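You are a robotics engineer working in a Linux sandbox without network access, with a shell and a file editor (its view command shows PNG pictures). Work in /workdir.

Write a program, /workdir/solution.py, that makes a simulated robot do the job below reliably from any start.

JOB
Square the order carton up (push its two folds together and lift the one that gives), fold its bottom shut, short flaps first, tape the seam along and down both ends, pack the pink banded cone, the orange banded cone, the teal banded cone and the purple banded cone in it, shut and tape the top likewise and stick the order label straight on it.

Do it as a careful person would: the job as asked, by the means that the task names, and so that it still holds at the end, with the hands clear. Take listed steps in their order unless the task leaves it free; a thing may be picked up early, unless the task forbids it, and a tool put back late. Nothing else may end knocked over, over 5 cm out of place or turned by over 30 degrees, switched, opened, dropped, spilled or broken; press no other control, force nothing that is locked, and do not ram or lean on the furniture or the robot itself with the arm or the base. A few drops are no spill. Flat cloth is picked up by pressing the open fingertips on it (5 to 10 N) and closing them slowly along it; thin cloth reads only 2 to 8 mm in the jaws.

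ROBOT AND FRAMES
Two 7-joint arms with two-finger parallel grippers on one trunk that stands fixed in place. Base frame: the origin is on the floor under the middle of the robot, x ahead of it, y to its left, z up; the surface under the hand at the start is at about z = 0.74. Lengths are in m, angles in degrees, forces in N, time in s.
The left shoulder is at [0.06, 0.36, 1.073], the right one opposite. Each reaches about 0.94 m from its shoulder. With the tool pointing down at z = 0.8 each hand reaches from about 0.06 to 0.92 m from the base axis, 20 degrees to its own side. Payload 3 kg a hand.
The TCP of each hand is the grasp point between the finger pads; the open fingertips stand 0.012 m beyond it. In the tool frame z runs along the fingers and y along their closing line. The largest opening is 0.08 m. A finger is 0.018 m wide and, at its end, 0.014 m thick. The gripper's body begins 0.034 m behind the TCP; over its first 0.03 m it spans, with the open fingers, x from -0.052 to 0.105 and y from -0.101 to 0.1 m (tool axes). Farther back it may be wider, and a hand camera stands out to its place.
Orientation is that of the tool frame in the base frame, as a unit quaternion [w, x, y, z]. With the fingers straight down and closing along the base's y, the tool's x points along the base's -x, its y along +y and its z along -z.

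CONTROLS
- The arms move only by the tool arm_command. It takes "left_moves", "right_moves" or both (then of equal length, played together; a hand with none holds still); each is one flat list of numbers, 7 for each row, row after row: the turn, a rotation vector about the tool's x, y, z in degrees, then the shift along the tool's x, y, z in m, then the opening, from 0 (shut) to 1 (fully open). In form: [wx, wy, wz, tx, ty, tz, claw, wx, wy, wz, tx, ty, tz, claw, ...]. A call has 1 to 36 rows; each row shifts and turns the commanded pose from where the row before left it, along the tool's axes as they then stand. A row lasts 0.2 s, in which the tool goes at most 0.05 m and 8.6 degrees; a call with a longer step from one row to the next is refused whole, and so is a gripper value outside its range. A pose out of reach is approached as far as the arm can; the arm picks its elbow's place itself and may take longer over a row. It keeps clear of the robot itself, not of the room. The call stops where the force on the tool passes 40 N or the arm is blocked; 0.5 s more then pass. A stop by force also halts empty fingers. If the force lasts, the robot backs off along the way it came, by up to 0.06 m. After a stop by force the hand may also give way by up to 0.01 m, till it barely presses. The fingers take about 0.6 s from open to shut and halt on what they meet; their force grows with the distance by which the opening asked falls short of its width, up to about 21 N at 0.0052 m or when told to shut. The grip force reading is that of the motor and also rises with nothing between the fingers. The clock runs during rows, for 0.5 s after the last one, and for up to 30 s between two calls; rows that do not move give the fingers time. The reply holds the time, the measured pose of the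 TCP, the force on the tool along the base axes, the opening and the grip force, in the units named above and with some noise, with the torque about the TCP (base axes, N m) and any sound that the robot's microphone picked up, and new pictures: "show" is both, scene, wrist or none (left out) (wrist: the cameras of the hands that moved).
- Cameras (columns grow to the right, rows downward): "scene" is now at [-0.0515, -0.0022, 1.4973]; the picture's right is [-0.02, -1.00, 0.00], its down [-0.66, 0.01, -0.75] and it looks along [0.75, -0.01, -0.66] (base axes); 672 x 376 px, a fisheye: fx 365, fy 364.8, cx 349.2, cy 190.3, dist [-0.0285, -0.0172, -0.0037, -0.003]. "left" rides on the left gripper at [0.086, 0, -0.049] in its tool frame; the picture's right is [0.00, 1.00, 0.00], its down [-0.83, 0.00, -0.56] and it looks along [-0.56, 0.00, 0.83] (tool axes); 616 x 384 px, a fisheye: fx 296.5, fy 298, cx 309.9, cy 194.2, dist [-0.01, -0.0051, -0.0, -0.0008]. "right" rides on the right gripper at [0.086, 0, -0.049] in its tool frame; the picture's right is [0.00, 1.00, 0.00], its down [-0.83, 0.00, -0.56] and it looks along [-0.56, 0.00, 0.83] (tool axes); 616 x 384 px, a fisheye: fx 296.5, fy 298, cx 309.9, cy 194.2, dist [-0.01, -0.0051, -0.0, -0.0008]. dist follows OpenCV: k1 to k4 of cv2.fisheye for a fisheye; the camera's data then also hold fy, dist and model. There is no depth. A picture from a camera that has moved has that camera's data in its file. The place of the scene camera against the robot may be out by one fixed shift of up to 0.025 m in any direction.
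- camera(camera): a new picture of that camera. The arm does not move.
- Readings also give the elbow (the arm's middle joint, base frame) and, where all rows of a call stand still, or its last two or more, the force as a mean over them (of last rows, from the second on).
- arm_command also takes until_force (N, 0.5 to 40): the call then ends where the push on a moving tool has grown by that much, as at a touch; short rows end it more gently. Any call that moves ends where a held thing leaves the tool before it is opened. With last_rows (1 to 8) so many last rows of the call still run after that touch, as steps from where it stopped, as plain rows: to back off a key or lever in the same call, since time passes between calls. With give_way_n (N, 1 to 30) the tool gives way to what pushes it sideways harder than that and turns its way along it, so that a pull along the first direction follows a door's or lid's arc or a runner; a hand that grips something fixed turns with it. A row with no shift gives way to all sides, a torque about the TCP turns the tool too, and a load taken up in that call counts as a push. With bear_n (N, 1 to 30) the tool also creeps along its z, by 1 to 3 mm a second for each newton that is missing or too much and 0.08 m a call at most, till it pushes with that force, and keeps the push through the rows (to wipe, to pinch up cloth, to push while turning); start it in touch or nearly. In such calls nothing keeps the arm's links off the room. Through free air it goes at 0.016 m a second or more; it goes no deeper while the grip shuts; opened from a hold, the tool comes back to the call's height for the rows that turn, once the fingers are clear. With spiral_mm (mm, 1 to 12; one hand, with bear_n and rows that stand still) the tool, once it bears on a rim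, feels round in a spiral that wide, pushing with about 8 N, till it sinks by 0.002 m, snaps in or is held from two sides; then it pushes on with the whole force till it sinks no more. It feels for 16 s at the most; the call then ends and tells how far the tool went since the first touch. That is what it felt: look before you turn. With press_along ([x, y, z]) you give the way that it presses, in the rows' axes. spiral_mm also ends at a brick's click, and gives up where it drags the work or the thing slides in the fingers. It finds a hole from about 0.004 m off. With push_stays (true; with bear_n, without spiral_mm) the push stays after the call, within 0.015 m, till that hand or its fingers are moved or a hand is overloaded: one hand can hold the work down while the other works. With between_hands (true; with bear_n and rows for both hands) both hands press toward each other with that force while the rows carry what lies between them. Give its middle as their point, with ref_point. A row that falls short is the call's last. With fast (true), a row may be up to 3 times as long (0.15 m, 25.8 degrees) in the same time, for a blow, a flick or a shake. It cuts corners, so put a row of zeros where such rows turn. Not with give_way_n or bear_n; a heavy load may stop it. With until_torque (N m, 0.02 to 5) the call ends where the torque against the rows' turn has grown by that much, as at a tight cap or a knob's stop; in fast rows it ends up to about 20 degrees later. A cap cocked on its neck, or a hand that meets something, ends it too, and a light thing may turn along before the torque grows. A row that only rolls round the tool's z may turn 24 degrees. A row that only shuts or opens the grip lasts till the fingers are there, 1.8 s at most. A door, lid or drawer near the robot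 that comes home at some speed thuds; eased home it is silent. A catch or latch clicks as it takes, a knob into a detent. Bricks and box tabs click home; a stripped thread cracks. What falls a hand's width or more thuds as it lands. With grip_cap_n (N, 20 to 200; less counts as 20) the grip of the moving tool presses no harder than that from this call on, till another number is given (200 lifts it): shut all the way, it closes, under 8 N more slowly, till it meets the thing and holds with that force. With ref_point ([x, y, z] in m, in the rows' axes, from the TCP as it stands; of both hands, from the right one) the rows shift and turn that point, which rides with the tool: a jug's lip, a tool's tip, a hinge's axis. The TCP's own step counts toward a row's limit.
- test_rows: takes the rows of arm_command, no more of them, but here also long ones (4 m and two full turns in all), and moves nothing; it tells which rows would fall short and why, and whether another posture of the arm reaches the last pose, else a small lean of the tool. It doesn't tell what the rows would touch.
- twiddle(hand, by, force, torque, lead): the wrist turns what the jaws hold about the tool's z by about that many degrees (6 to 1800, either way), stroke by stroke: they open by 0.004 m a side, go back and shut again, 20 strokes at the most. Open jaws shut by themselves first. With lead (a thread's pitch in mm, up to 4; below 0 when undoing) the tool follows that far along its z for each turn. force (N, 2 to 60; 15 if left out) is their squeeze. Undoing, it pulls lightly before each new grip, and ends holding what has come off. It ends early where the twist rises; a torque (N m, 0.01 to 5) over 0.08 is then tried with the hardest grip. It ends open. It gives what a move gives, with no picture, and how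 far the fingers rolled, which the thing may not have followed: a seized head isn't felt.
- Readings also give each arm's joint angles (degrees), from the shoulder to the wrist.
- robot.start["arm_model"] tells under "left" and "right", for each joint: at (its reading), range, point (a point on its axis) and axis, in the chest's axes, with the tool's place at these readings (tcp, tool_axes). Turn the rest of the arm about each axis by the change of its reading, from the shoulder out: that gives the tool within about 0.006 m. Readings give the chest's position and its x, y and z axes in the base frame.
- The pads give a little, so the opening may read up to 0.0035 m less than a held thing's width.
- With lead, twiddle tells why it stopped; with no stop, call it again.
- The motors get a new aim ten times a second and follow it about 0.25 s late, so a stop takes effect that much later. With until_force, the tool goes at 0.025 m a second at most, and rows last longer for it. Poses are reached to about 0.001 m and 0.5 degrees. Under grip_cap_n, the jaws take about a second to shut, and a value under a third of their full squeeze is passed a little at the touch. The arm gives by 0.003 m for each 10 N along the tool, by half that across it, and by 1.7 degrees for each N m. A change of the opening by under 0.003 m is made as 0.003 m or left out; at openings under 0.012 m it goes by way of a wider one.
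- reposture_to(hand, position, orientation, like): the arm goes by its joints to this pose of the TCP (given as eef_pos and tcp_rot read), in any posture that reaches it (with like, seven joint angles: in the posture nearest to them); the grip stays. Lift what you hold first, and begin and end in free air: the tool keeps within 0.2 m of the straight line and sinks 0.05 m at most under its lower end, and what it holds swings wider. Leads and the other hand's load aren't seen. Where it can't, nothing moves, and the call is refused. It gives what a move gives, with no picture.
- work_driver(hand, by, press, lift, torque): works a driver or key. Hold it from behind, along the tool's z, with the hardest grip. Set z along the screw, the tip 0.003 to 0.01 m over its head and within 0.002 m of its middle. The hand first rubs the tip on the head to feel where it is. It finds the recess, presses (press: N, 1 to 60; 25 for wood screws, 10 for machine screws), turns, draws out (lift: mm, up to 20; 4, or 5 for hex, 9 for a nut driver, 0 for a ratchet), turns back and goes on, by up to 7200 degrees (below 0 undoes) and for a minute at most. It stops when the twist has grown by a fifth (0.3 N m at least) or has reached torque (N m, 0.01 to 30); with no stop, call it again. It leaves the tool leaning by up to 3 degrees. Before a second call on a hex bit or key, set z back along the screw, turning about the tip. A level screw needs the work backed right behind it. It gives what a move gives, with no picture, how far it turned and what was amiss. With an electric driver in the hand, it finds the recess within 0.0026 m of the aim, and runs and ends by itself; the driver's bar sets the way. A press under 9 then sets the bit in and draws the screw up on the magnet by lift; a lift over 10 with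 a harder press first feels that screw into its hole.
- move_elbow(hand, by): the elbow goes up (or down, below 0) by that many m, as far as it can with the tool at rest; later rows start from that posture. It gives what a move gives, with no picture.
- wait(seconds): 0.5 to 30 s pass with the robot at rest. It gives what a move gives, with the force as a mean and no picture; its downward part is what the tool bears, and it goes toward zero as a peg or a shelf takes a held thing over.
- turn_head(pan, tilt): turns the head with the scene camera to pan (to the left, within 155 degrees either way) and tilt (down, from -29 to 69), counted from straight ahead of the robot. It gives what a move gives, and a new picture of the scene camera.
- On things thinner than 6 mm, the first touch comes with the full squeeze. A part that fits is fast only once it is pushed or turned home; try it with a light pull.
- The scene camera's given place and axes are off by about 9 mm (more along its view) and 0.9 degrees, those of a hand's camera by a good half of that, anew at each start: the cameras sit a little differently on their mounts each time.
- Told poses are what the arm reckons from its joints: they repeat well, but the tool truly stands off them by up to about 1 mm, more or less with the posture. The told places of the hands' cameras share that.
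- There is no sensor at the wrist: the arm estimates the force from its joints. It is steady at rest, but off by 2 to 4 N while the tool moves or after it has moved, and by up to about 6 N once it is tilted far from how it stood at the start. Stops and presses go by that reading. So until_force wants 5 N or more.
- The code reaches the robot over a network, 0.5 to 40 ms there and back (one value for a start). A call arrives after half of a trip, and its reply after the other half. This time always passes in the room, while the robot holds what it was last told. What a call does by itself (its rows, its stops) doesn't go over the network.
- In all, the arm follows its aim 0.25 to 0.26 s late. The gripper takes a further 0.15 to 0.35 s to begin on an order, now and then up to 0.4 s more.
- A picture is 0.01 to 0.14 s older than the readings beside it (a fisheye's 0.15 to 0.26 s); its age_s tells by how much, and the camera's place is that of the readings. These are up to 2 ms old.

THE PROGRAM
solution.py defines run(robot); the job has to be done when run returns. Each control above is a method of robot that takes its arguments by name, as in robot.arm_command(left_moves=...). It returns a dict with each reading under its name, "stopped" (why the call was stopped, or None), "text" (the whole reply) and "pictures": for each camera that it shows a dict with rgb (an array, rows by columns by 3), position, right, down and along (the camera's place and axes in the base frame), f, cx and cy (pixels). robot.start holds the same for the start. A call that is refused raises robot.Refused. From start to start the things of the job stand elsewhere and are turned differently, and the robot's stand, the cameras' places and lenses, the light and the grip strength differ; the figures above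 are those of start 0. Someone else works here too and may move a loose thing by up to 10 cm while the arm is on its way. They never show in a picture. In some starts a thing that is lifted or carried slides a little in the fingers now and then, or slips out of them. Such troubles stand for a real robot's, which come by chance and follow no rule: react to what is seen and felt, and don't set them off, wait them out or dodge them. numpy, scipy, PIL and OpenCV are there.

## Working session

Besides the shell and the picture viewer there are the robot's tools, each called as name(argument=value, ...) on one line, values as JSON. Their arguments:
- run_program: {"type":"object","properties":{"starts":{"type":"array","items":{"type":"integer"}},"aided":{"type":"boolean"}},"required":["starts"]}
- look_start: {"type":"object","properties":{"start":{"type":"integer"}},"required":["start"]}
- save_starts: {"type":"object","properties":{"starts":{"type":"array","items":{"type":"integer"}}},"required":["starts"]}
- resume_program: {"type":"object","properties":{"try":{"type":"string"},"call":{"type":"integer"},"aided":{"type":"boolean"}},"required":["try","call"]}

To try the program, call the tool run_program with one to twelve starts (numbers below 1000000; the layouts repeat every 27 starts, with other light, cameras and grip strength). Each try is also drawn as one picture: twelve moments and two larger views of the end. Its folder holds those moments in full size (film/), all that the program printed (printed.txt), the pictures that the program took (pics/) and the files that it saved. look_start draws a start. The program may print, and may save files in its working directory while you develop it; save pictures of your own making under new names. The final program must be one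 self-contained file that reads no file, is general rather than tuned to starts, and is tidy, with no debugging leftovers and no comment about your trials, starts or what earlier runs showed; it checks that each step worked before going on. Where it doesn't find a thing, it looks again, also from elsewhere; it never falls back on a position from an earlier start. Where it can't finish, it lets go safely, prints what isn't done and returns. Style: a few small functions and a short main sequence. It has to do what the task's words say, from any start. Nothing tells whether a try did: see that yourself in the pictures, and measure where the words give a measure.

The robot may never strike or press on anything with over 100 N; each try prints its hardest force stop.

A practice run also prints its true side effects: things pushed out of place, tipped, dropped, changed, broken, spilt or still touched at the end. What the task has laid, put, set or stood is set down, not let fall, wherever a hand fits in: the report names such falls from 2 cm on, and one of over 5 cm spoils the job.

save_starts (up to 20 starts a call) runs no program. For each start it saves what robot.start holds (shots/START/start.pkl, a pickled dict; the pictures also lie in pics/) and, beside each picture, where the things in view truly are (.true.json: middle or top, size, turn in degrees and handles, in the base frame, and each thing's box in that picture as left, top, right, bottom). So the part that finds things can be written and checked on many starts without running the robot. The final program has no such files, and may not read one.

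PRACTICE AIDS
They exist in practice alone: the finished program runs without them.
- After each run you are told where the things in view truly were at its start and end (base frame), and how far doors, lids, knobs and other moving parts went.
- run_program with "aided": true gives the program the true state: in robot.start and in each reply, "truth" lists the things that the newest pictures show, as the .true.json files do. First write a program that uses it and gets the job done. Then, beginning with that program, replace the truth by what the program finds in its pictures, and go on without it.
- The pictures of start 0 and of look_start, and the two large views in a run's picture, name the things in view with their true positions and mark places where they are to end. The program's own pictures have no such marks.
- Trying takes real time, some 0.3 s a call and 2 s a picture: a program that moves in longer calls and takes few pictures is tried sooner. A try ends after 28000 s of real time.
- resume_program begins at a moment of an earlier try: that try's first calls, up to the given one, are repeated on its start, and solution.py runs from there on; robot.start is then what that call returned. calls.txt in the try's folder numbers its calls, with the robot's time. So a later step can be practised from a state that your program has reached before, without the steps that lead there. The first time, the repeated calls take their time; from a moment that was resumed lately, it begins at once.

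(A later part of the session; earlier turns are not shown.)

```bash
cd /workdir; cat src/c_room.py src/d_paths.py
```

```text
# ---------------------------------------------------------------- the room

CONES = ("pink", "orange", "teal", "purple")
SEARCH = {"edge": (table_shape, (0.42, 0, 0), (0.18, 0, 0)), "leaflet": (leaflet_shape, (0.85, 0.1, 0), (0.22, 0.3, 25)),
          "gun": (gun_shape, (0.72, 0.3, 0), (0.25, 0.3, 40)), "label": (label_shape, (0.68, -0.1, 0), (0.27, 0.4, 45)),
          "carton": (lambda _: lying_shape(2), (0.6, 0.1, 0), (0.25, 0.3, 45)),
          **{colour: (cone_shape(colour), (0.6, -0.1, 0), (0.35, 0.65, 0)) for colour in CONES}}
BLOCKS = {"edge": [(-1, -0.025, -2, 2, -1, -0.04)], "leaflet": [(0, 0.3, -0.21, 0.21, -1, 0.268)],
          "gun": [(-0.295, -0.15, 0.01, 0.06, -1, 0.046), (-0.16, -0.05, 0.004, 0.114, -1, 0.058),
                  (-0.06, 0.012, -0.012, 0.04, -1, 0.058)],
          "label": [(-0.034, 0.086, -0.059, 0.059, -1, 0.076), (-0.057, 0, -0.038, 0.038, 0.065, 0.076)],
          "lane": [(-0.2, -0.04, -0.11, 0.06, -1, -0.04)],
          **{colour: [(-0.021, 0.021, -0.021, 0.021, -1, 0.095)] for colour in CONES}}
HAND = np.vstack([lattice((-0.01, 0.01), (-0.056, 0.056), TIP), lattice((-0.024, 0.024), np.linspace(-0.1, 0.1, 7), -0.034),
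                  lattice([-0.052], (-0.035, 0, 0.035), -0.045), lattice([0.086], (-0.025, 0.025), -0.049),
                  lattice([0.105], (-0.025, 0.025), -0.067), ring(-0.13 * Z, 0.05, 6), ring(-0.22 * Z, 0.06, 6)])


def clear_fit(fit):
    return fit.cover > 0.5 and fit.sharpness > 0.3


def swept(paths, body=HAND):
    return np.vstack([point + body @ axes.T for path in paths.values() for point, axes in path])


class Room:
    """Where each thing was last seen, and the search for places with room to work."""

    def __init__(self, bot):
        self.bot, self.spots = bot, {}

    def survey(self, shift):
        """Pictures of the whole table, from three sides with each hand, as (hand, camera's data)."""
        views, shots = {}, []
        for hand, side in SIDE.items():
            eyes = [((0.43, 0.25, 1.27), (0.64, 0.22), X), ((0.55, 0.42, 1.2), (0.58, 0.15), -Y * side),
                    ((0.5, 0.12, 1.16), (0.62, 0.32), X * 0.6 + Y * side * 0.8)]
            views[hand] = [view_pose((vec(*eye) + shift) * [1, side, 1], (vec(*target, TABLE) + shift) * [1, side, 1], down)
                           for eye, target, down in (eyes if side > 0 else [eyes[0], eyes[2], eyes[1]])]
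        self.bot.fly(views, claw=1)
        for poses in zip(*views.values()):
            self.bot.move(dict(zip(views, poses)))
            shots += [(hand, self.bot.picture(hand).data) for hand in SIDE]
        return shots

    def find_all(self):
        for shift in (vec(0, 0, 0), vec(0.08, 0.1, 0), vec(-0.04, 0.05, 0.03)):
            shots = self.survey(shift)
            if not self.spots:
                calibrate(self.bot, shots)
            pictures = [Picture(data, self.bot.mount[hand], self.bot.white[hand]) for hand, data in shots]
            fits = {name: locate(pictures, *search) for name, search in SEARCH.items() if name not in self.spots}
            self.spots.update({name: fit.spot for name, fit in fits.items() if clear_fit(fit)})
            if len(self.spots) == len(SEARCH):
                return pictures
        raise Failed("not found: " + ", ".join(set(SEARCH) - set(self.spots)))

    def look(self, name, shape, angles=(90, 90), hands=SIDE, reach=0.13):
        """Finds a thing anew about where it should be, from other sides too if it isn't plain to see."""
        guess, pictures = self.spots[name], []
        for back, aside in ((0.08, 0.22), (0.0, 0.3), (0.18, 0.16)):
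            self.bot.fly({hand: view_pose(vec(guess.x - back, guess.y + aside * SIDE[hand], 1.25),
                                          vec(guess.x + 0.06, guess.y, 0.85), X) for hand in hands})
            pictures += [self.bot.picture(hand) for hand in hands]
            fit = locate(pictures, shape, guess, (reach, reach, 40), angles)
            if clear_fit(fit):
                self.spots[name], self.pictures = fit.spot, pictures
                return fit
        raise Failed("the " + name + " is not to be seen as it should be")

    def approach(self, name, hand, hover, shape=None):
        """Takes the hand to hover(spot) over a thing and follows it till it is seen to stay there."""
        shape = shape or SEARCH[name][0]
        for _ in range(5):
            spot = self.spots[name]
            self.bot.move({hand: hover(spot)})
            fit = locate([self.bot.picture(hand)], shape, spot, (0.12, 0.12, 0 if name in CONES else 30))
            if not clear_fit(fit):
                self.look(name, shape, hands=[hand], reach=0.25)
                self.bot.fly({hand: hover(self.spots[name])})
                continue
            self.spots[name] = fit.spot
            if fit.spot.near(spot, 0.008, 4):
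                return fit.spot
        raise Failed("the " + name + " doesn't stay in sight")

    def gaps(self, points, without=()):
        """For each block that stands on the table, how near the points (last axis but one) come to it."""
        gaps = []
        for name, blocks in BLOCKS.items():
            if name in self.spots and name not in without:
                s, t, z = np.moveaxis(self.spots[name].local(points).astype(np.float32), -1, 0)
                if name == "leaflet":
                    s = s - LEAFLET_SLOPE * np.maximum(z, 0)
                gaps += [reduce(np.maximum, (s0 - s, s - s1, t0 - t, t - t1, z0 - z, z - z1)).min(-1)
                         for s0, s1, t0, t1, z0, z1 in blocks]
        return np.array(gaps)

    def crowding(self, tries, body):
        """How tight it is for the body's points at each try: about 1 where something touches."""
        return np.exp(np.minimum(-self.gaps(spread_out(body, tries), CONES) / 0.009, 5)).sum(0)

    def strain(self, tries, paths):
        """How near the paths at each try come to the arms' reach, near or far: about 1 at its end."""
        cost = 0
        for hand, path in paths.items():
            wrists = spread_out(np.array([point - 0.21 * axes[:, 2] for point, axes in path]), tries)
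            reach = np.linalg.norm(wrists - self.bot.arms[hand].points[1], axis=-1)
            beyond = np.max([0.255 - reach, reach - 0.81, 0.17 - wrists[..., 0]], (0, 2))
            cost += np.exp(np.minimum(beyond / 0.015, 5))
        return cost

    def plan(self, need, wish, slid=None):
        """The spot near the wished one that best meets a need, and the cost of any spot; slid is pushed there."""
        body = np.unique(np.round(np.vstack([need.body, swept(need.paths)]) / 0.004), axis=0) * 0.004

        def cost(tries):
            total = self.crowding(tries, body) + self.strain(tries, need.paths)
            for part in () if slid is None else (0.25, 0.5, 0.75):
                total += self.crowding(tries * part + vec(*wish[:3], 0) * (1 - part), slid) / 3
            return total + np.linalg.norm((tries[:, :3] - wish[:3]) / [0.5, 0.5, 150], axis=1)

        best = anneal(lambda tries, _: -cost(tries), vec(0.38, -0.2, need.yaws[0], 0), vec(0.7, 0.21, need.yaws[1], 0), 4000)
        return Spot(*best[:3]), lambda spot: cost(vec(*spot[:3], 0)[None])[0]


# ---------------------------------------------------------------- paths, each in the frame of the thing it works on

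def slanted(way, degrees, x):
    """The tool's axes with the fingers along a level way, dipped by that much."""
    return frame(way * cos(degrees) - Z * sin(degrees), x)


def footprint(points):
    """Points all round a carton with these corners, below the table's top so that its edge counts too."""
    return np.vstack(outline(*points, points[0], piece=0.09)) * [1, 1, 0] - 0.05 * Z


def fold_paths(angles, gap):
    """Fingertips against the flat carton's two folds, the right one raised by each of the angles."""
    right = []
    for angle in angles:
        wall, lean = max(0, 0.0415 - 0.057 * cos(angle) / sin(angle)), np.interp(angle, (12, 45), (20, 0))
        height = 0.002 + 0.15 * (sin(angle) - sin(2)) - 0.004 * max(0, angle - 50) / 30
        axes = rot(X, -lean) @ frame(-Z, -Y)
        right.append(tip_pose(vec(0, 0.15 * (1 - cos(angle)) - 0.183 - gap - wall, height) + 0.0105 * axes[:, 0], axes))
    axes = rot(X, 20) @ frame(-Z, Y)
    return {"left": [tip_pose(vec(0, 0.183 + gap, 0.002) + 0.0105 * axes[:, 0], axes)] * len(right), "right": right}


def pinch_pose(angle, side, back=0.0, up=0.0):
    """The hand of that side at the upper bottom flap of the lying carton."""
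    axes = slanted(X, 35, Y * side) @ rot(Y, 15)
    return vec(-0.117, 0.12 - 0.15 * cos(angle), 0.012 + 0.15 * sin(angle) + up) - back * axes[:, 2], axes


def stand_path(angle, side):
    point, axes = pinch_pose(angle, side)
    pivot = vec(0.135, point[1], 0)
    return [(pivot + rot(Y, turn) @ (point - pivot) - X * 0.2 * turn / 90 + Z * min(0.015, turn / 1000),
             rot(Y, turn * 55 / 90) @ axes) for turn in np.linspace(7.5, 90, 12)]


def diagonal(angle):
    """Half the standing carton's diagonal between its first folds, and its turn from the long walls."""
    corner = corners(angle, 0)[0]
    return np.linalg.norm(corner), np.degrees(np.arctan2(corner[1], corner[0]))


def corner_pose(angle, gap=0.0):
    """Shut fingertips on a fold of the standing carton, whose diagonal lies along t."""
    return tip_pose(vec(0, diagonal(angle)[0] + 0.002 + gap, 0.16), slanted(-Y, 12, Z))


def clasp(height, gap, roll=0.0):
    """Fingertips on both long walls, with the carton rolled about t."""
    dip = np.interp(abs(roll), (0, 40, 140, 180), (18, 0, 0, -18))
    return {hand: [tip_pose(vec(0, (0.079 + 0.009 * abs(sin(dip)) + gap) * side, height),
                            rot(Y, roll) @ slanted(-Y * side, dip, Z))] for hand, side in SIDE.items()}


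def flap_pose(hinge, out, angle, radius, axes, face, gap=0.0, finger=0):
    """Fingertips on the outer (face 1) or inner (-1) side of a flap that is folded inward by that angle."""
    along, normal = Z * cos(angle) - out * sin(angle), (out * cos(angle) + Z * sin(angle)) * face
    gap += 0.002 + 0.009 * abs(normal @ axes[:, 0]) + 0.007 * abs(normal @ axes[:, 1])
    if face > 0:
        lean = np.degrees(np.arcsin(-axes[:, 2] @ out))
        gap += (FLAP - radius) * np.tan(np.radians(max(0, -angle - lean)))
    return tip_pose(hinge + radius * along + gap * normal + finger * 0.047 * axes[:, 1] * np.sign(axes[:, 1] @ out), axes)


def short_pose(top, angle, face, gap=0.0):
    axes = rot(Y, 5) @ frame(-Z, Y * cos(20) + X * sin(20))
    radius = np.interp(angle, (0, 90, 170), (0.058, 0.04, 0.033))
    return flap_pose(vec(0.107, 0, top - 0.004), X, angle, radius, axes, face, gap, finger=1)


def long_pose(top, angle, face, gap=0.0):
    axes = slanted(-Y, 27 if face > 0 else 75, Y)
    return flap_pose(vec(0, 0.077, top), Y, angle, np.interp(angle, (0, 90), (0.058, 0.038)), axes, face, gap)


def pin_pose(top, s, t, heading, lean, up):
    """Fingertips on the shut flaps, pointing toward the heading."""
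    way = rot(Z, heading) @ X
    return tip_pose(vec(s, t, top + 0.002 + 0.009 * sin(lean) + up), slanted(way, 90 - lean, -way))


ROLLER = vec(0.182, 0.033, 0)    # the tape gun's roller in the frame of the hand that holds it
GUN = np.vstack([ring(ROLLER + Z * z, 0.012, 4) for z in (-0.03, 0.03)] + [ring(vec(0.077, -0.026, z), 0.056) for z in (-0.03, 0.03)]
                + [lattice((-0.11, -0.06), (-0.012, 0.012), 0)])


def roller_pose(top, s, z, lean, t=0.0, longer=0.0):
    """The left hand with the gun's roller at s along the seam and z over it, the handle leaning forward."""
    axes = rot(Y, lean) @ frame(-Y, -Z)
    return vec(s, t, top + z) - axes @ (ROLLER + X * longer), axes


def handle_pose(up=0.0, ahead=0.0):
    """The left hand round the lying gun's handle."""
    return vec(ahead - ROLLER[0], ROLLER[1], 0.03 + up), frame(-Z, X)


def packing_poses(s, t):
    """The axes to take a cone with, and the pose that stands it there with the hand clear of the walls."""
    axes, lean = rot(X, 333 * t - 5) @ frame(-Z, -Y), rot(Y, -7 * np.sign(s))
    return axes, (vec(s, t, 0.008) + lean @ Z * 0.086, lean @ axes)


def label_pose(point, dip):
    return point, slanted(X, dip, -Y) @ rot(Y, 15)


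def lay_path():
    """The label's near end, as the label is rolled down beside the seam."""
    steps = [(0.057 - 0.106 * cos(slope), 0.106 * sin(slope), dip) for slope, dip in ((44, 35), (36, 35), (28, 38), (20, 42))]
    return [label_pose(vec(s, -0.037, UPRIGHT + 0.002 + z), dip) for s, z, dip in steps + [(-0.043, 0.03, 48)]]


Need = namedtuple("Need", "paths body yaws")   # what a step wants room for, and how the carton may be turned for it
BOX = footprint(corners(90, 0))
FLAT = np.vstack(rectangle((-0.135, 0.135), (-0.183, 0.183), 0) + [lattice((-0.06, 0.06), np.linspace(-0.12, 0.12, 4), 0)])
OPENING = Need(joined(fold_paths([2], 0.01), {"right": [pinch_pose(35, -1, 0.05)] + stand_path(35, -1)[::4]}),
               np.vstack([FLAT, lattice((-0.095, 0.095), (-0.17, 0.17), -0.05)]), (-28, 28))
SQUARING = Need(pair(corner_pose(38, 0.04)), footprint(corners(38, 0)) @ rot(Z, 74).T, (-25, 5))
SQUARED = Need(pair(corner_pose(120, 0.06)), footprint(corners(90, 0)) @ rot(Z, 55).T, (-28, -20))
LABELLING = Need(joined({"right": lay_path()}, clasp(0.09, 0.02)), BOX, (-15, 25))
FLIPPING = Need(joined(clasp(0.098, 0.025, -180), clasp(0.098, 0, -180)), BOX, (-12, 20))


def sealing(top):
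    first = 0 if top == INVERTED else -55
    gun = {"left": [roller_pose(top, *place) for place in ((-0.13, -0.05, -3), (-0.1, 0.01, 12), (0.118, -0.045, 52))]}
    flaps = pair(raised(short_pose(top, first / 2, 1, 0.012), 0.035), long_pose(top, first, 1, 0.015))
    return Need(joined(gun, flaps, clasp(0.1, 0.015)), np.vstack([BOX, swept(gun, GUN)]), (-4, 20))
```

```bash
cd /workdir; cat src/e_steps.py
```

```text
# ---------------------------------------------------------------- the steps

BENCH = Spot(0.56, 0.06, 10)     # where both arms work best on the carton, if there is room


def must(condition, what):
    if not condition:
        raise Failed(what)


def attempts(what, count=3):
    """Tries to be left by a return or break once the step has worked."""
    yield from range(count)
    raise Failed(what)


def between(start, end, count):
    return [start.toward(end, part) for part in np.linspace(0, 1, count + 1)[1:]]


def lift_for(room, body, start, end):
    """How high a body must be carried from one spot to another."""
    tries = np.array([[*spot[:3], 0] for spot in between(start, end, 10)])
    return 0.012 if room.gaps(spread_out(body, tries), ["edge"]).min() > 0.012 else 0.092


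def pick_cone(room, colour, height, choices, goal):
    """Takes a cone by its yarn, with the choice of the tool's axes that suits best, and lifts it."""
    bot = room.bot

    def tightness(axes):
        gap = room.gaps(start.at(z=height) + HAND @ axes.T, [colour, "edge"]).min()
        return np.exp(-min(gap, 0.02) / 0.009) + room.strain(vec(*start[:3], 0)[None], {"right": [(Z * 0.19, axes)]})[0]

    for _ in attempts("the %s cone could not be taken" % colour, 4):
        start = room.spots[colour]
        axes = min(choices, key=lambda axes: round(tightness(axes), 1))
        bot.fly({"right": [(start.at(z=0.19), axes), (start.at(z=height), axes), (goal.at(z=0.2), axes)]}, claw=0.85)
        spot = room.approach(colour, "right", lambda spot: (spot.at(z=0.14), axes))
        if not spot.near(start, 0.03, 180) or not bot.move({"right": (spot.at(z=height), axes)}, until_force=7):
            continue
        if 0.025 < bot.grip("right", 0) < 0.045 and bot.shift({"right": Z * 0.115}) and bot.opening("right") > 0.025:
            return axes
        bot.grip("right", 0.85)


def put_cone(bot, pose, claw, height):
    """Carries the held cone at that height over its place and lowers it there; False if it was lost on the way."""
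    over = raised(pose, height)
    up = raised(bot.aim["right"], over[0][2] - bot.aim["right"][0][2])
    held = bot.move({"right": [up, over, raised(pose, 0.03)]}) and bot.opening("right") > 0.025
    if held:
        bot.move({"right": raised(pose, -0.001)}, until_force=6)
    bot.grip("right", claw)
    bot.shift({"right": Z * height})
    return held


def free_places(room, pictures):
    """Bare places on the table's right end, apart from each other."""
    grid, places = level_grid(TABLE, 0.01, (room.spots["edge"].x, 0.85), (-0.8, -0.3)), []
    bare = np.nan_to_num([picture.sample(grid, "wood") for picture in pictures]).max(0)
    free = (ndimage.distance_transform_edt(np.pad(blur(bare, 1) > 0.5, 1))[1:-1, 1:-1] > 5) & (grid[..., 1] < -0.46)
    for point in sorted(grid[free], key=lambda point: np.linalg.norm((point[:2] - (0.52, -0.47)) * (1, 1.5))):
        others = places + [room.spots[colour] for colour in CONES]
        if not any(other.near(Spot(*point[:2]), 0.105, 180) for other in others):
            places.append(Spot(*point[:2]))
    return places


def clear_bench(room, pictures):
    """Stands the cones aside, out of the way of the work on the carton."""
    choices = [rot(Z, turn) @ frame(-Z, -X) for turn in (0, 30, -30, 60, -60, 90, -90)]
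    choices += [rot(Z, turn) @ slanted(X, 62, -X) for turn in (25, 0, 50)]
    places, colours = free_places(room, pictures), [colour for colour in CONES if room.spots[colour].y > -0.46]
    must(len(places) >= len(colours), "there is no room to stand the cones aside")
    for colour, place in zip(sorted(colours, key=lambda colour: room.spots[colour].x + room.spots[colour].y), places):
        for _ in attempts("the %s cone could not be stood aside" % colour):
            axes = pick_cone(room, colour, 0.075, choices, place)
            if put_cone(room.bot, (place.at(z=0.075), axes), 0.85, 0.12):
                room.spots[colour] = place
                break


def slide_flat(room):
    """Slides the flat carton, under two fingertips, to where both its folds can be reached."""
    bot, touch = room.bot, tip_pose(Z * 0.017, frame(-Z, -X))
    for _ in attempts("the flat carton could not be slid into the open", 5):
        spot = room.look("carton", SEARCH["carton"][0]).spot
        goal, cost = room.plan(OPENING, spot, FLAT)
        if cost(spot) < cost(goal) + 0.15:
            return spot
        hand = "left" if spot.y + goal.y > 0 else "right"
        bot.fly({hand: [spot.pose(raised(touch, 0.1)), goal.pose(touch)]}, claw=1)
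        bot.move({hand: spot.pose(touch)}, step=0.03)
        if bot.press({hand: -Z}, 10, 2500, 0.02):
            pressed = spot.local(bot.aim[hand][0]), touch[1]
            bot.move({hand: [place.pose(pressed) for place in between(spot, goal, 4)]}, step=0.015, turn=3)
            room.spots["carton"] = goal


def open_out(room):
    """Pushes the flat carton's folds together and lifts the right one."""
    bot = room.bot
    for _ in attempts("the carton would not open"):
        spot = slide_flat(room)
        ready, touch = spot.paths(fold_paths([2], 0.01)), spot.paths(fold_paths([2], 0))
        bot.fly(joined(above(ready, 0.12), ready, spot.paths(fold_paths([80], 0))), claw=1)
        bot.move(above(ready, 0.02))
        if bot.move(ready, until_force=10) and bot.move(touch, step=0.004) and \
                bot.press({"left": -spot.t, "right": spot.t}, 24, 2800, 0.025):
            pushed = Spot(*(spot.at() + bot.aim["right"][0] - touch["right"][0][0])[:2], spot.yaw)
            for angles, gap, step in (((6, 10, 14), 0, 0.002), ((20, 30, 40, 50, 60, 65, 70, 75, 80), 0, 0.005), ((55,), 0.035, 0.008)):
                bot.move({"right": pushed.paths(fold_paths(angles, gap))["right"]}, step=step)
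        bot.shift({"left": spot.t * 0.016, "right": -spot.t * 0.016})
        room.spots["carton"] = spot.shifted(t=-0.008)
        angle = room.look("carton", lying_shape, (2, 60)).angle
        if angle > 24:
            return angle


def stand_up(room, angle):
    """Takes the opened carton by a bottom flap and stands it bottom up where it is to be squared."""
    bot = room.bot
    wish = room.plan(sealing(INVERTED), BENCH)[0]
    goal = room.plan(SQUARING, Spot(wish.x, wish.y, -10))[0].shifted(turn=90 - diagonal(angle)[1])
    for _ in attempts("the opened carton could not be taken"):
        spot = room.spots["carton"]
        hand = "right" if spot.yaw < 40 * spot.y else "left"
        path = [spot.pose(pinch_pose(angle, SIDE[hand], *off)) for off in ((0.05, 0.09), (0.05, 0), (0, 0))]
        swing = [spot.pose(pose) for pose in stand_path(angle, SIDE[hand])]
        hanging = spot.shifted(-0.062 + 0.076 * sin(angle), 0.076 - 0.076 * cos(angle), 90)
        hold = hanging.local(swing[-1][0]) - Z * 0.015, rot(Z, -hanging.yaw) @ swing[-1][1]
        bot.fly({hand: path + swing[::3] + [place.pose(hold) for place in between(hanging, goal, 3)]}, claw=0.6)
        if bot.move({hand: path}, until_force=10) and 0.0015 < bot.grip(hand, 0) < 0.007:
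            break
        bot.move({hand: path[::-1]}, claw=0.6)
        angle = room.look("carton", lying_shape, (15, 60)).angle
    bot.move({hand: swing}, step=0.03)
    lift = lift_for(room, footprint(corners(angle, 0)), hanging, goal)
    bot.move({hand: [place.pose(raised(hold, lift)) for place in [hanging] + between(hanging, goal, 3)]}, step=0.03, turn=5)
    bot.move({hand: goal.pose(raised(hold, -0.002))}, until_force=6)
    bot.grip(hand, 0.5)
    bot.shift({hand: Z * 0.06})
    room.spots["carton"] = goal


def square_up(room):
    """Presses the standing carton's first folds together, past square, till it stays square by itself."""
    bot, past = room.bot, 138
    for attempt in attempts("the carton would not stay square", 5):
        spot, angle = room.look("carton", tube_shape(INVERTED), (20, 120))[:2]
        if angle > 83:
            return
        past += (88 - angle) * (attempt > 0)
        start = spot.shifted(turn=diagonal(angle)[1] - 90)
        end = room.plan(SQUARED, Spot(start.x, start.y, -28))[0]
        ready = pair(raised(corner_pose(angle, 0.04), 0.14), corner_pose(angle, 0.04))
        bot.fly(joined(start.paths(ready), end.paths(pair(corner_pose(125)))), claw=0)
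        bot.move(start.paths(ready))
        bot.move(start.paths(pair(corner_pose(angle, 0.005))), step=0.015)
        bot.move(start.paths(pair(corner_pose(70))), step=0.005)
        bot.move(start.paths(pair(corner_pose(120))), step=0.008)
        bot.move(joined(*[place.paths(pair(corner_pose(120))) for place in between(start, end, 4)]), step=0.02, turn=4)
        bot.move(end.paths(pair(corner_pose(past))), step=0.005)
        bot.move(end.paths(pair(corner_pose(80, 0.01), corner_pose(80, 0.04))), step=0.01)
        room.spots["carton"] = end.shifted(turn=90 - diagonal(90)[1])


def transport(room, goal, height, roll=0):
    """Clasps the carton by its long walls and sets it down at the goal, turned over if roll says so."""
    bot, spot = room.bot, room.spots["carton"]
    lift = max(lift_for(room, BOX, spot, goal), 0.115 * bool(roll))
    landing = INVERTED - height if roll else height
    ready = spot.paths(joined(clasp(0.3, 0.04), clasp(height, 0.02)))
    way = joined(*[place.paths(clasp(height + lift, -0.007, roll * n / 12))
                   for n, place in enumerate([spot] + between(spot, goal, 12))])
    bot.fly(joined(ready, {hand: path[::3] for hand, path in way.items()}), claw=1)
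    bot.move(ready)
    bot.move(spot.paths(clasp(height, -0.007)), step=0.005)
    bot.move(joined(way, goal.paths(clasp(landing + 0.01, -0.007, roll))), step=0.02, turn=6)
    bot.move(goal.paths(joined(clasp(landing - 0.001, -0.007, roll), clasp(landing, 0.02, roll))), step=0.005)
    bot.move(goal.paths(clasp(0.3, 0.03, roll)))
    room.spots["carton"] = goal


def carry(room, goal, top):
    """Takes the open carton by a long flap and sets it down at the goal."""
    bot, spot = room.bot, room.spots["carton"]
    hold, lift = (vec(0, -0.077, top + 0.057), frame(-Z, -X)), lift_for(room, BOX, spot, goal)
    bot.fly({"right": [spot.pose(raised(hold, 0.07)), goal.pose(hold)]}, claw=0.7)
    if bot.move({"right": spot.pose(hold)}, until_force=7) and 0.0015 < bot.grip("right", 0) < 0.007:
        bot.move({"right": [place.pose(raised(hold, lift)) for place in [spot] + between(spot, goal, 4)]}, step=0.02, turn=4)
        bot.move({"right": goal.pose(hold)}, until_force=6)
        room.spots["carton"] = goal
    bot.grip("right", 0.5)


def bring(room, need, shape, mover, wish=BENCH):
    """Finds the carton and, unless it stands well enough, has mover(goal) take it to where the need is met."""
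    for _ in attempts("the carton could not be brought to a good place", 4):
        spot = room.look("carton", shape).spot
        goal, cost = room.plan(need, wish)
        if cost(spot) < cost(goal) + 0.12 and need.yaws[0] - 3 < spot.yaw < need.yaws[1] + 3:
            return spot
        mover(goal)
```

```bash
cd /workdir; cat src/f_seal.py src/t1.py src/dbg.py; cat mk.sh /tmp/res.sh
```

```text
def flap_angle(room, top, out, **options):
    """Finds the carton and how far its short or long upper flaps are folded inward."""
    return room.look("carton", flaps_shape(top, out), (-80, 110), **options).angle


def fold_short(room, top, angle):
    """Folds the short flaps so far in that they stay about level."""
    bot = room.bot
    for _ in attempts("the short flaps would not stay folded"):
        spot = room.spots["carton"]
        ready = short_pose(top, angle, 1, 0.012)
        fold = [short_pose(top, a, 1) for a in [*np.linspace(angle, 170, 15), 140, 120, 90]] + [short_pose(top, 90, 1, 0.1)]
        bot.fly(spot.paths(pair(raised(ready, 0.035), ready, *fold[::4])), claw=1)
        if bot.move(spot.paths(pair(ready)), until_force=10):
            bot.move(spot.paths(pair(*fold)), step=0.02)
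        angle = flap_angle(room, top, X)
        if angle > 60:
            return


def fold_long(room, top, angle):
    """Shuts the long flaps and leaves the right hand holding both of them down."""
    bot, spot = room.bot, room.spots["carton"]
    point, axes = long_pose(top, angle, 1, 0.015)
    fold = [long_pose(top, a, 1) for a in np.linspace(angle, 90, 12)] + [long_pose(top, 90, 1, -0.004)]
    across = [pin_pose(top, *place, 30, 0.002) for place in ((0, -0.039, 90), (0.045, -0.02, 100), (0.045, 0, 115))]
    bot.fly(spot.paths(joined(pair((point - 0.09 * axes[:, 2] + Z * 0.04, axes), *fold[::4]), {"right": across})), claw=1)
    bot.move(spot.paths(pair((point, axes))), step=0.03)
    bot.move(spot.paths(pair(*fold)), step=0.02)
    bot.move(spot.paths({"left": [pin_pose(top, 0, 0.043, -90, 38, -0.008)], "right": across[:1]}), step=0.01)
    bot.move(spot.paths({"right": across[1:]}), step=0.01, turn=4)
    bot.move({"right": spot.pose(pin_pose(top, 0.045, 0, 115, 30, -0.011))}, step=0.005)
    bot.pinning = "right"
    bot.move(spot.paths({"left": [pin_pose(top, 0, t, -90, 38, up) for t, up in ((0.06, 0.03), (0.15, 0.12))]}))


def take_gun(room):
    bot = room.bot
    for _ in attempts("the tape gun could not be taken"):
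        bot.fly(room.spots["gun"].paths({"left": [handle_pose(0.22, 0.09), handle_pose()]}), claw=0.8)
        spot = room.approach("gun", "left", lambda spot: spot.pose(handle_pose(0.22, 0.09)))
        bot.move({"left": spot.pose(handle_pose(0.05))})
        if bot.move({"left": spot.pose(handle_pose())}, until_force=8) and 0.018 < bot.grip("left", 0) < 0.026:
            if bot.move({"left": spot.pose(handle_pose(0.25))}) and bot.opening("left") > 0.018:
                return
        bot.grip("left", 0.8)


def put_gun(room):
    bot, spot = room.bot, room.spots["gun"]
    bot.fly(spot.paths({"left": [handle_pose(0.25), handle_pose()]}))
    bot.move({"left": spot.pose(handle_pose(0.03))})
    bot.move({"left": spot.pose(handle_pose(-0.002))}, until_force=8)
    bot.grip("left", 0.8)
    bot.shift({"left": Z * 0.1})


def run_tape(room, top):
    """Rolls tape up the near wall, along the seam and down the far wall, and cuts it by tipping the gun."""
    bot, spot, longer = room.bot, room.spots["carton"], 0

    def poses(*places):
        return {"left": [spot.pose(roller_pose(top, *place, longer=longer)) for place in places]}

    way_in = (-0.02, 0.06, 0, 0.16), (-0.06, 0.04, 0, 0.04), (-0.135, 0.03, -3), (-0.135, -0.05, -3)
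    bot.fly(poses(*way_in, (0, 0.01, 15), (0.116, -0.045, 52)))
    bot.move(poses(*way_in))
    bot.move(poses((-0.126, -0.05, -3)), step=0.005)
    bot.press({"left": spot.s}, 4.5, 1200, 0.03, lever=ROLLER)
    spot = spot.shifted((bot.aim["left"][0] - poses((-0.1135, -0.05, -3))["left"][0][0]) @ spot.s)
    corner = [(-0.104 - 0.009 * cos(a), 0.011 * sin(a) - 0.001, 12 * a / 90) for a in (30, 60, 90)]
    bot.move(poses((-0.1135, -0.005, -3), *corner, (-0.09, 0.011, 12), (-0.08, 0.016, 12)), step=0.005)
    bot.press({"left": -Z}, 7, 2700, 0.014)
    longer = bot.aim["left"][0][2] - poses((-0.08, 0.0095, 12))["left"][0][0][2]
    bot.move(poses((-0.06, 0.0095, 12)), step=0.005)
    side_pin = [room.spots["carton"].pose(pin_pose(top, 0, -0.058, 90, 38, up)) for up in (0.02, -0.011, 0.06)]
    bot.move({"right": [raised(bot.aim["right"], 0.025), side_pin[0]]})
    bot.move({"right": side_pin[1]}, step=0.01)
    bot.move(poses((0, 0.0095, 15), (0.09, 0.0095, 35), (0.105, 0.0095, 42)), step=0.008)
    corner = [(0.105 + 0.01 * sin(a), 0.0095 * cos(a), 42 + a / 9) for a in (30, 60, 90)]
    bot.move(poses(*corner, (0.116, -0.045, 52)), step=0.005)
    bot.move(poses((0.116, -0.045, 36)), turn=3)
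    bot.move(poses((0.135, -0.05, 40)), step=0.005)
    bot.move(poses((0.135, 0.05, 25), (0.02, 0.08, 0, 0.16)), step=0.02)
    bot.move({"right": side_pin[2]})
    bot.pinning = None


def taped(room, top):
    """Whether the flaps stay shut by themselves, with tape along their seam."""
    shut = flap_angle(room, top, Y) > 80
    seam = room.spots["carton"].place(lattice(np.linspace(-0.095, 0.095, 12), (-0.006, 0.006), top + 0.002))
    return shut and np.nanmean([picture.sample(seam, "tape") for picture in room.pictures]) > -1


def seal(room, top, short, long):
    """Shuts and tapes the carton's upper end, whose flaps stand at these angles."""
    fold_short(room, top, short)
    for _ in attempts("the seam could not be taped"):
        fold_long(room, top, long)
        take_gun(room)
        run_tape(room, top)
        put_gun(room)
        if taped(room, top):
            return
        long = flap_angle(room, top, Y)


def turn_over(room):
    """Turns the carton bottom down, onto a place where its top can be sealed."""
    top = sealing(UPRIGHT)
    need = Need(joined(top.paths, FLIPPING.paths), top.body, top.yaws)
    transport(room, room.plan(need, room.spots["carton"])[0], 0.098, -180)
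    bring(room, top, tube_shape(UPRIGHT), lambda goal: carry(room, goal, UPRIGHT), room.spots["carton"])


def splay(room):
    """Bends the top flaps outward, out of the packing hand's way."""
    bot, spot = room.bot, room.spots["carton"]
    for pose, most, rest in ((long_pose, -105, -50), (short_pose, -60, -20)):
        ready = pose(UPRIGHT, 0, -1, 0.008)
        bend = [pose(UPRIGHT, angle, -1) for angle in [*range(0, most - 1, -15), most + 20, rest]]
        bot.fly(spot.paths(pair(raised(ready, 0.07), *bend[::3])), claw=1)
        bot.move(spot.paths(pair(ready, *bend, raised(bend[-1], 0.08))), step=0.02)
    must(flap_angle(room, UPRIGHT, Y) < -35, "the top flaps would not stay open")


def pack(room, colour, place):
    """Stands a cone at that place (s, t) in the carton."""
    bot, (axes, pose) = room.bot, packing_poses(*place)
    for _ in attempts("the %s cone could not be packed" % colour):
        spot = room.spots["carton"]
        pick_cone(room, colour, 0.086, [rot(Z, spot.yaw) @ axes], spot)
        if put_cone(bot, spot.pose(pose), 0.56, 0.21):
            del room.spots[colour]
            return


def take_label(room):
    """Peels the label off its feeder by the end that stands proud."""
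    bot, end = room.bot, vec(-0.053, 0, 0.082)
    for _ in attempts("the label could not be taken"):
        path = [label_pose(end + off, 35) for off in (Z * 0.1 - X * 0.06, -X * 0.05, 0)]
        bot.fly(joined(room.spots["label"].paths({"right": path}), room.spots["carton"].paths({"right": lay_path()})), claw=0.4)
        spot = room.approach("label", "right", lambda spot: spot.pose(path[0]))
        bot.move({"right": spot.pose(path[1])})
        bot.move({"right": spot.pose(path[2])}, step=0.01)
        bot.grip("right", 0)
        bot.move({"right": [spot.pose(label_pose(end + (s, 0, z), 35)) for s, z in ((-0.01, 0.01), (-0.03, 0.05))]}, step=0.005)
        bot.move({"right": spot.pose(label_pose(end + (-0.05, 0, 0.19), 35))}, step=0.01)
        if bot.opening("right") > 0.0002:
            return


def stick_label(room):
    """Rolls the label down on the carton's top, beside the tape, and presses it on."""
    bot = room.bot
    room.spots["lane"] = room.spots["label"]
    spot = bring(room, LABELLING, shut_shape(UPRIGHT), lambda goal: transport(room, goal, 0.09), room.spots["carton"])
    take_label(room)
    lay = lay_path()
    bot.move(spot.paths({"right": [raised(lay[0], 0.07), raised(lay[0], 0.02)]}), step=0.02, turn=4)
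    bot.move(spot.paths({"right": lay}), step=0.005)
    bot.grip("right", 0.2)
    away = [label_pose(vec(s, -0.037, UPRIGHT + z), dip) for s, z, dip in ((-0.055, 0.036, 52), (-0.075, 0.042, 55), (-0.09, 0.062, 55))]
    bot.move(spot.paths({"right": away}), step=0.005)
    taps = [tip_pose(vec(s, -0.037, UPRIGHT + z), frame(-Z, -Y)) for s in (0.04, 0, -0.04) for z in (0.03, -0.001, 0.03)]
    bot.move(spot.paths({"right": [raised(away[-1], 0.04), raised(taps[0], 0.04)]}), claw=0)
    bot.move(spot.paths({"right": taps}), step=0.01)
    room.spots["label"] = spot.shifted(0, -0.037)
    stuck = room.look("label", stuck_shape).spot
    must(stuck.near(room.spots["carton"].shifted(0, -0.037), 0.03, 6), "the label is not straight")
def s_find(room): room.first = room.find_all()
def s_open(room): room.angle = open_out(room)
PLACES = (0.02, 0.048), (-0.02, 0.016), (0.02, -0.016), (-0.02, -0.048)
STEPS = [('find', s_find), ('bench', lambda r: clear_bench(r, r.first)), ('open', s_open), ('stand', lambda r: stand_up(r, r.angle)), ('square', square_up),
         ('bring', lambda r: bring(r, sealing(INVERTED), tube_shape(INVERTED), lambda goal: carry(r, goal, INVERTED))),
         ('bottom', lambda r: seal(r, INVERTED, 0, 0)), ('flip', turn_over), ('splay', splay), ('pack', lambda r: [pack(r, c, p) for c, p in zip(CONES, PLACES)]),
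         ('top', lambda r: seal(r, UPRIGHT, -25, -53)), ('label', stick_label), ('end', lambda r: r.bot.clear())]
def run(robot): dev_run(robot, STEPS)

# ---- debugging
import pickle, sys, time, os, traceback
np.set_printoptions(precision=4, suppress=True, linewidth=220)
TRUTH = {}; LOG = open('log.txt', 'w'); NPIC = [0]; NCALL = [0]
def log(*a): print(*a, file=LOG, flush=True)
def where(k=2):
    f = sys._getframe(k); names = []
    while f and f.f_code.co_name != 'run':
        if f.f_code.co_name not in ('call', 'dcall', 'move', 'shift', 'dmove', '<lambda>', '<listcomp>', '<dictcomp>', 'dev_run', 'dlocate', 'dplan', 'grip'): names.append(f.f_code.co_name)
        f = f.f_back
    return '/'.join(names[::-1][-2:])
_move, _call, _picture, _locate, _plan = Bot.move, Bot.call, Bot.picture, locate, Room.plan
fmt = lambda s: '%.0f,%.0f,%.1f' % (s[0] * 1000, s[1] * 1000, s[2])
def note(rep):
    for t in rep.get('truth') or []:
        if isinstance(t, dict): TRUTH[t['name']] = t
def dcall(self, control, **a):
    NCALL[0] += 1
    try: r = _call(self, control, **a)
    except Exception as e: log('REFUSED', where(), control, str(e)[:150]); raise
    if control == 'reposture_to' and (self.reply['stopped'] or np.abs(np.subtract(a['like'], self.reply[a['hand'] + '_joint angles'])).max() > 25):
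        log('  swing', a['hand'], np.round(a['like']), 'got', np.round(self.reply[a['hand'] + '_joint angles']), self.reply['stopped'] or '')
    return r
def dmove(self, paths, *a, **k):
    r = _move(self, paths, *a, **k); rep = self.reply; w = where(); s = '[%d %.0f] %s' % (NCALL[0], rep['clock'], w); bad = not r
    for h, path in paths.items():
        q, Q = path[-1] if isinstance(path, list) else path; p, R = self.pose(h)
        ang = np.degrees(np.linalg.norm(Rotation.from_matrix(R.T @ Q).as_rotvec()))
        s += ' | %s %s e%s a%.0f F%s o%.0f' % (h[0], ','.join('%.0f' % v for v in p * 1000), ','.join('%.0f' % v for v in (p - q) * 1000), ang, ','.join('%.0f' % v for v in self.force(h)), self.opening(h) * 1000)
        if 'run_tape' in w and h == 'left': s += ' T%.2f' % (vec(*rep['left_torque']) @ R[:, 2])
        if ang > 4 or np.linalg.norm(p - q) > .015: s += ' !q' + ','.join('%.0f' % v for v in rep[h + '_joint angles']); bad = True
    heard = [l[:60] for l in rep['text'].split('\n') if l.startswith('heard')]
    if bad or heard or not ('fly' in w or 'clear' in w.split('/')[-1:] or 'survey' in w): log(s.replace('-0,', '0,').replace('-0 ', '0 '), ('STOP ' + rep['stopped'][:70]) if rep['stopped'] else '', *heard)
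    return r
def dpicture(self, hand):
    self.call('wait', seconds=0.5); NCALL[0] += 1
    rep = self.robot.camera(camera=hand); data = rep['pictures'][hand]; TRUTH.clear(); note(rep); NPIC[0] += 1
    pickle.dump(dict(data=data, mount=self.mount[hand], white=self.white[hand], truth=dict(TRUTH), hand=hand), open('p%03d_%s_%s.pkl' % (NPIC[0], where().replace('/', '.'), hand), 'wb'))
    p = Picture(data, self.mount[hand], self.white[hand]); p.truth = dict(TRUTH); p.n = NPIC[0]; return p
def true_carton(T):
    P = {k: np.array(t['centre'] if 'wall' in n else t['pivot']) for k in ('left', 'right', 'front', 'back') for n, t in T.items() if n.startswith('order carton ' + k) and ('flap' in n or 'centre' in t)}
    A = [unit(t['axis']) for n, t in T.items() if 'flap' in n and n.split()[2] in ('front', 'back')]
    C = [(P[a] + P[b]) / 2 for a, b in (('left', 'right'), ('front', 'back')) if a in P and b in P]
    return fmt([*C[-1][:2], (np.degrees(np.arctan2(A[0][1], A[0][0])) + 60) % 180 - 60]) if C and A else '?'
def dlocate(pictures, shape, guess, spread, angles=(0, 0)):
    f = _locate(pictures, shape, guess, spread, angles); T = {}
    for p in pictures: T.update(getattr(p, 'truth', {}))
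    w = where(); c = 'carton' if any('card' == k for k in shape(0).patches) else ''
    log('  fit', w, [getattr(p, 'n', 0) for p in pictures if hasattr(p, 'n')], *shape(0).patches, fmt(f.spot), 'a%.0f c%.2f s%.2f' % f[1:], 'guess', fmt(guess), *(['true', true_carton(T), ' '.join('%s=%.0f' % (''.join(x[0] for x in n[13:].split()), t['now']) for n, t in sorted(T.items()) if 'now' in t and abs(t['now']) > 1.5)] if c and T else []))
    if hasattr(pictures[0], 'n'): pickle.dump(dict(pics=[p.n for p in pictures], lines=[f.spot.place(l) for l in shape(f.angle).lines], fit=(tuple(f.spot), *f[1:]), guess=tuple(guess), spread=spread, angles=angles, shape=(shape.__qualname__.split('.')[0], {k: c.cell_contents for k, c in zip(shape.__code__.co_freevars, shape.__closure__ or ()) if k in ('top', 'out')})), open('f%03d.pkl' % pictures[-1].n, 'wb'))
    return f
def dplan(self, *a):
    s, c = _plan(self, *a); log('  plan', where(), fmt(s), 'cost %.2f here %.2f' % (c(s), c(self.spots['carton']))); return s, c
Bot.move, Bot.call, Bot.picture, locate, Room.plan = dmove, dcall, dpicture, dlocate, dplan
def dev_run(robot, steps, resume=None):
    """steps: list of (name, fn(room)); resume: (run folder, step name)"""
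    if resume:
        st = pickle.load(open('/workdir/runs/%s/st_%s.pkl' % resume, 'rb')); start = dict(robot.start)
        robot.start.update({k: v for k, v in pickle.load(open('/workdir/shots/0/start.pkl', 'rb')).items() if k not in start})
    bot = Bot(robot); room = Room(bot)
    if resume:
        bot.aim, bot.claw, bot.mount, bot.white, NCALL[0], NPIC[0] = st['bot']; room.spots = {k: Spot(*v) for k, v in st['spots'].items()}; room.__dict__.update(st['more'])
        steps = steps[[n for n, _ in steps].index(resume[1]):]
    for name, fn in steps:
        pickle.dump(dict(bot=(bot.aim, bot.claw, bot.mount, bot.white, NCALL[0], NPIC[0]), spots={k: tuple(v) for k, v in room.spots.items()}, more={k: v for k, v in room.__dict__.items() if k in ('angle',)}), open('st_%s.pkl' % name, 'wb'))
        log('=====', name, 'after call', NCALL[0])
        try: fn(room)
        except Exception as e: log(traceback.format_exc()[-500:]); print('FAILED', name, repr(e)[:100]); return
#!/bin/bash
cd /workdir; cat "$@" > solution.py; python3 -m py_compile solution.py
#!/bin/bash
# usage: res.sh steps-file run step   -> builds solution.py for a resume, prints the call number
cd /workdir; sed "s/dev_run(robot, STEPS)/dev_run(robot, STEPS, ('$2', '$3'))/" $1 > /tmp/t_res.py; ./mk.sh src/[a-z]_*.py src/dbg.py /tmp/t_res.py; grep "===== $3" runs/$2/log.txt
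```

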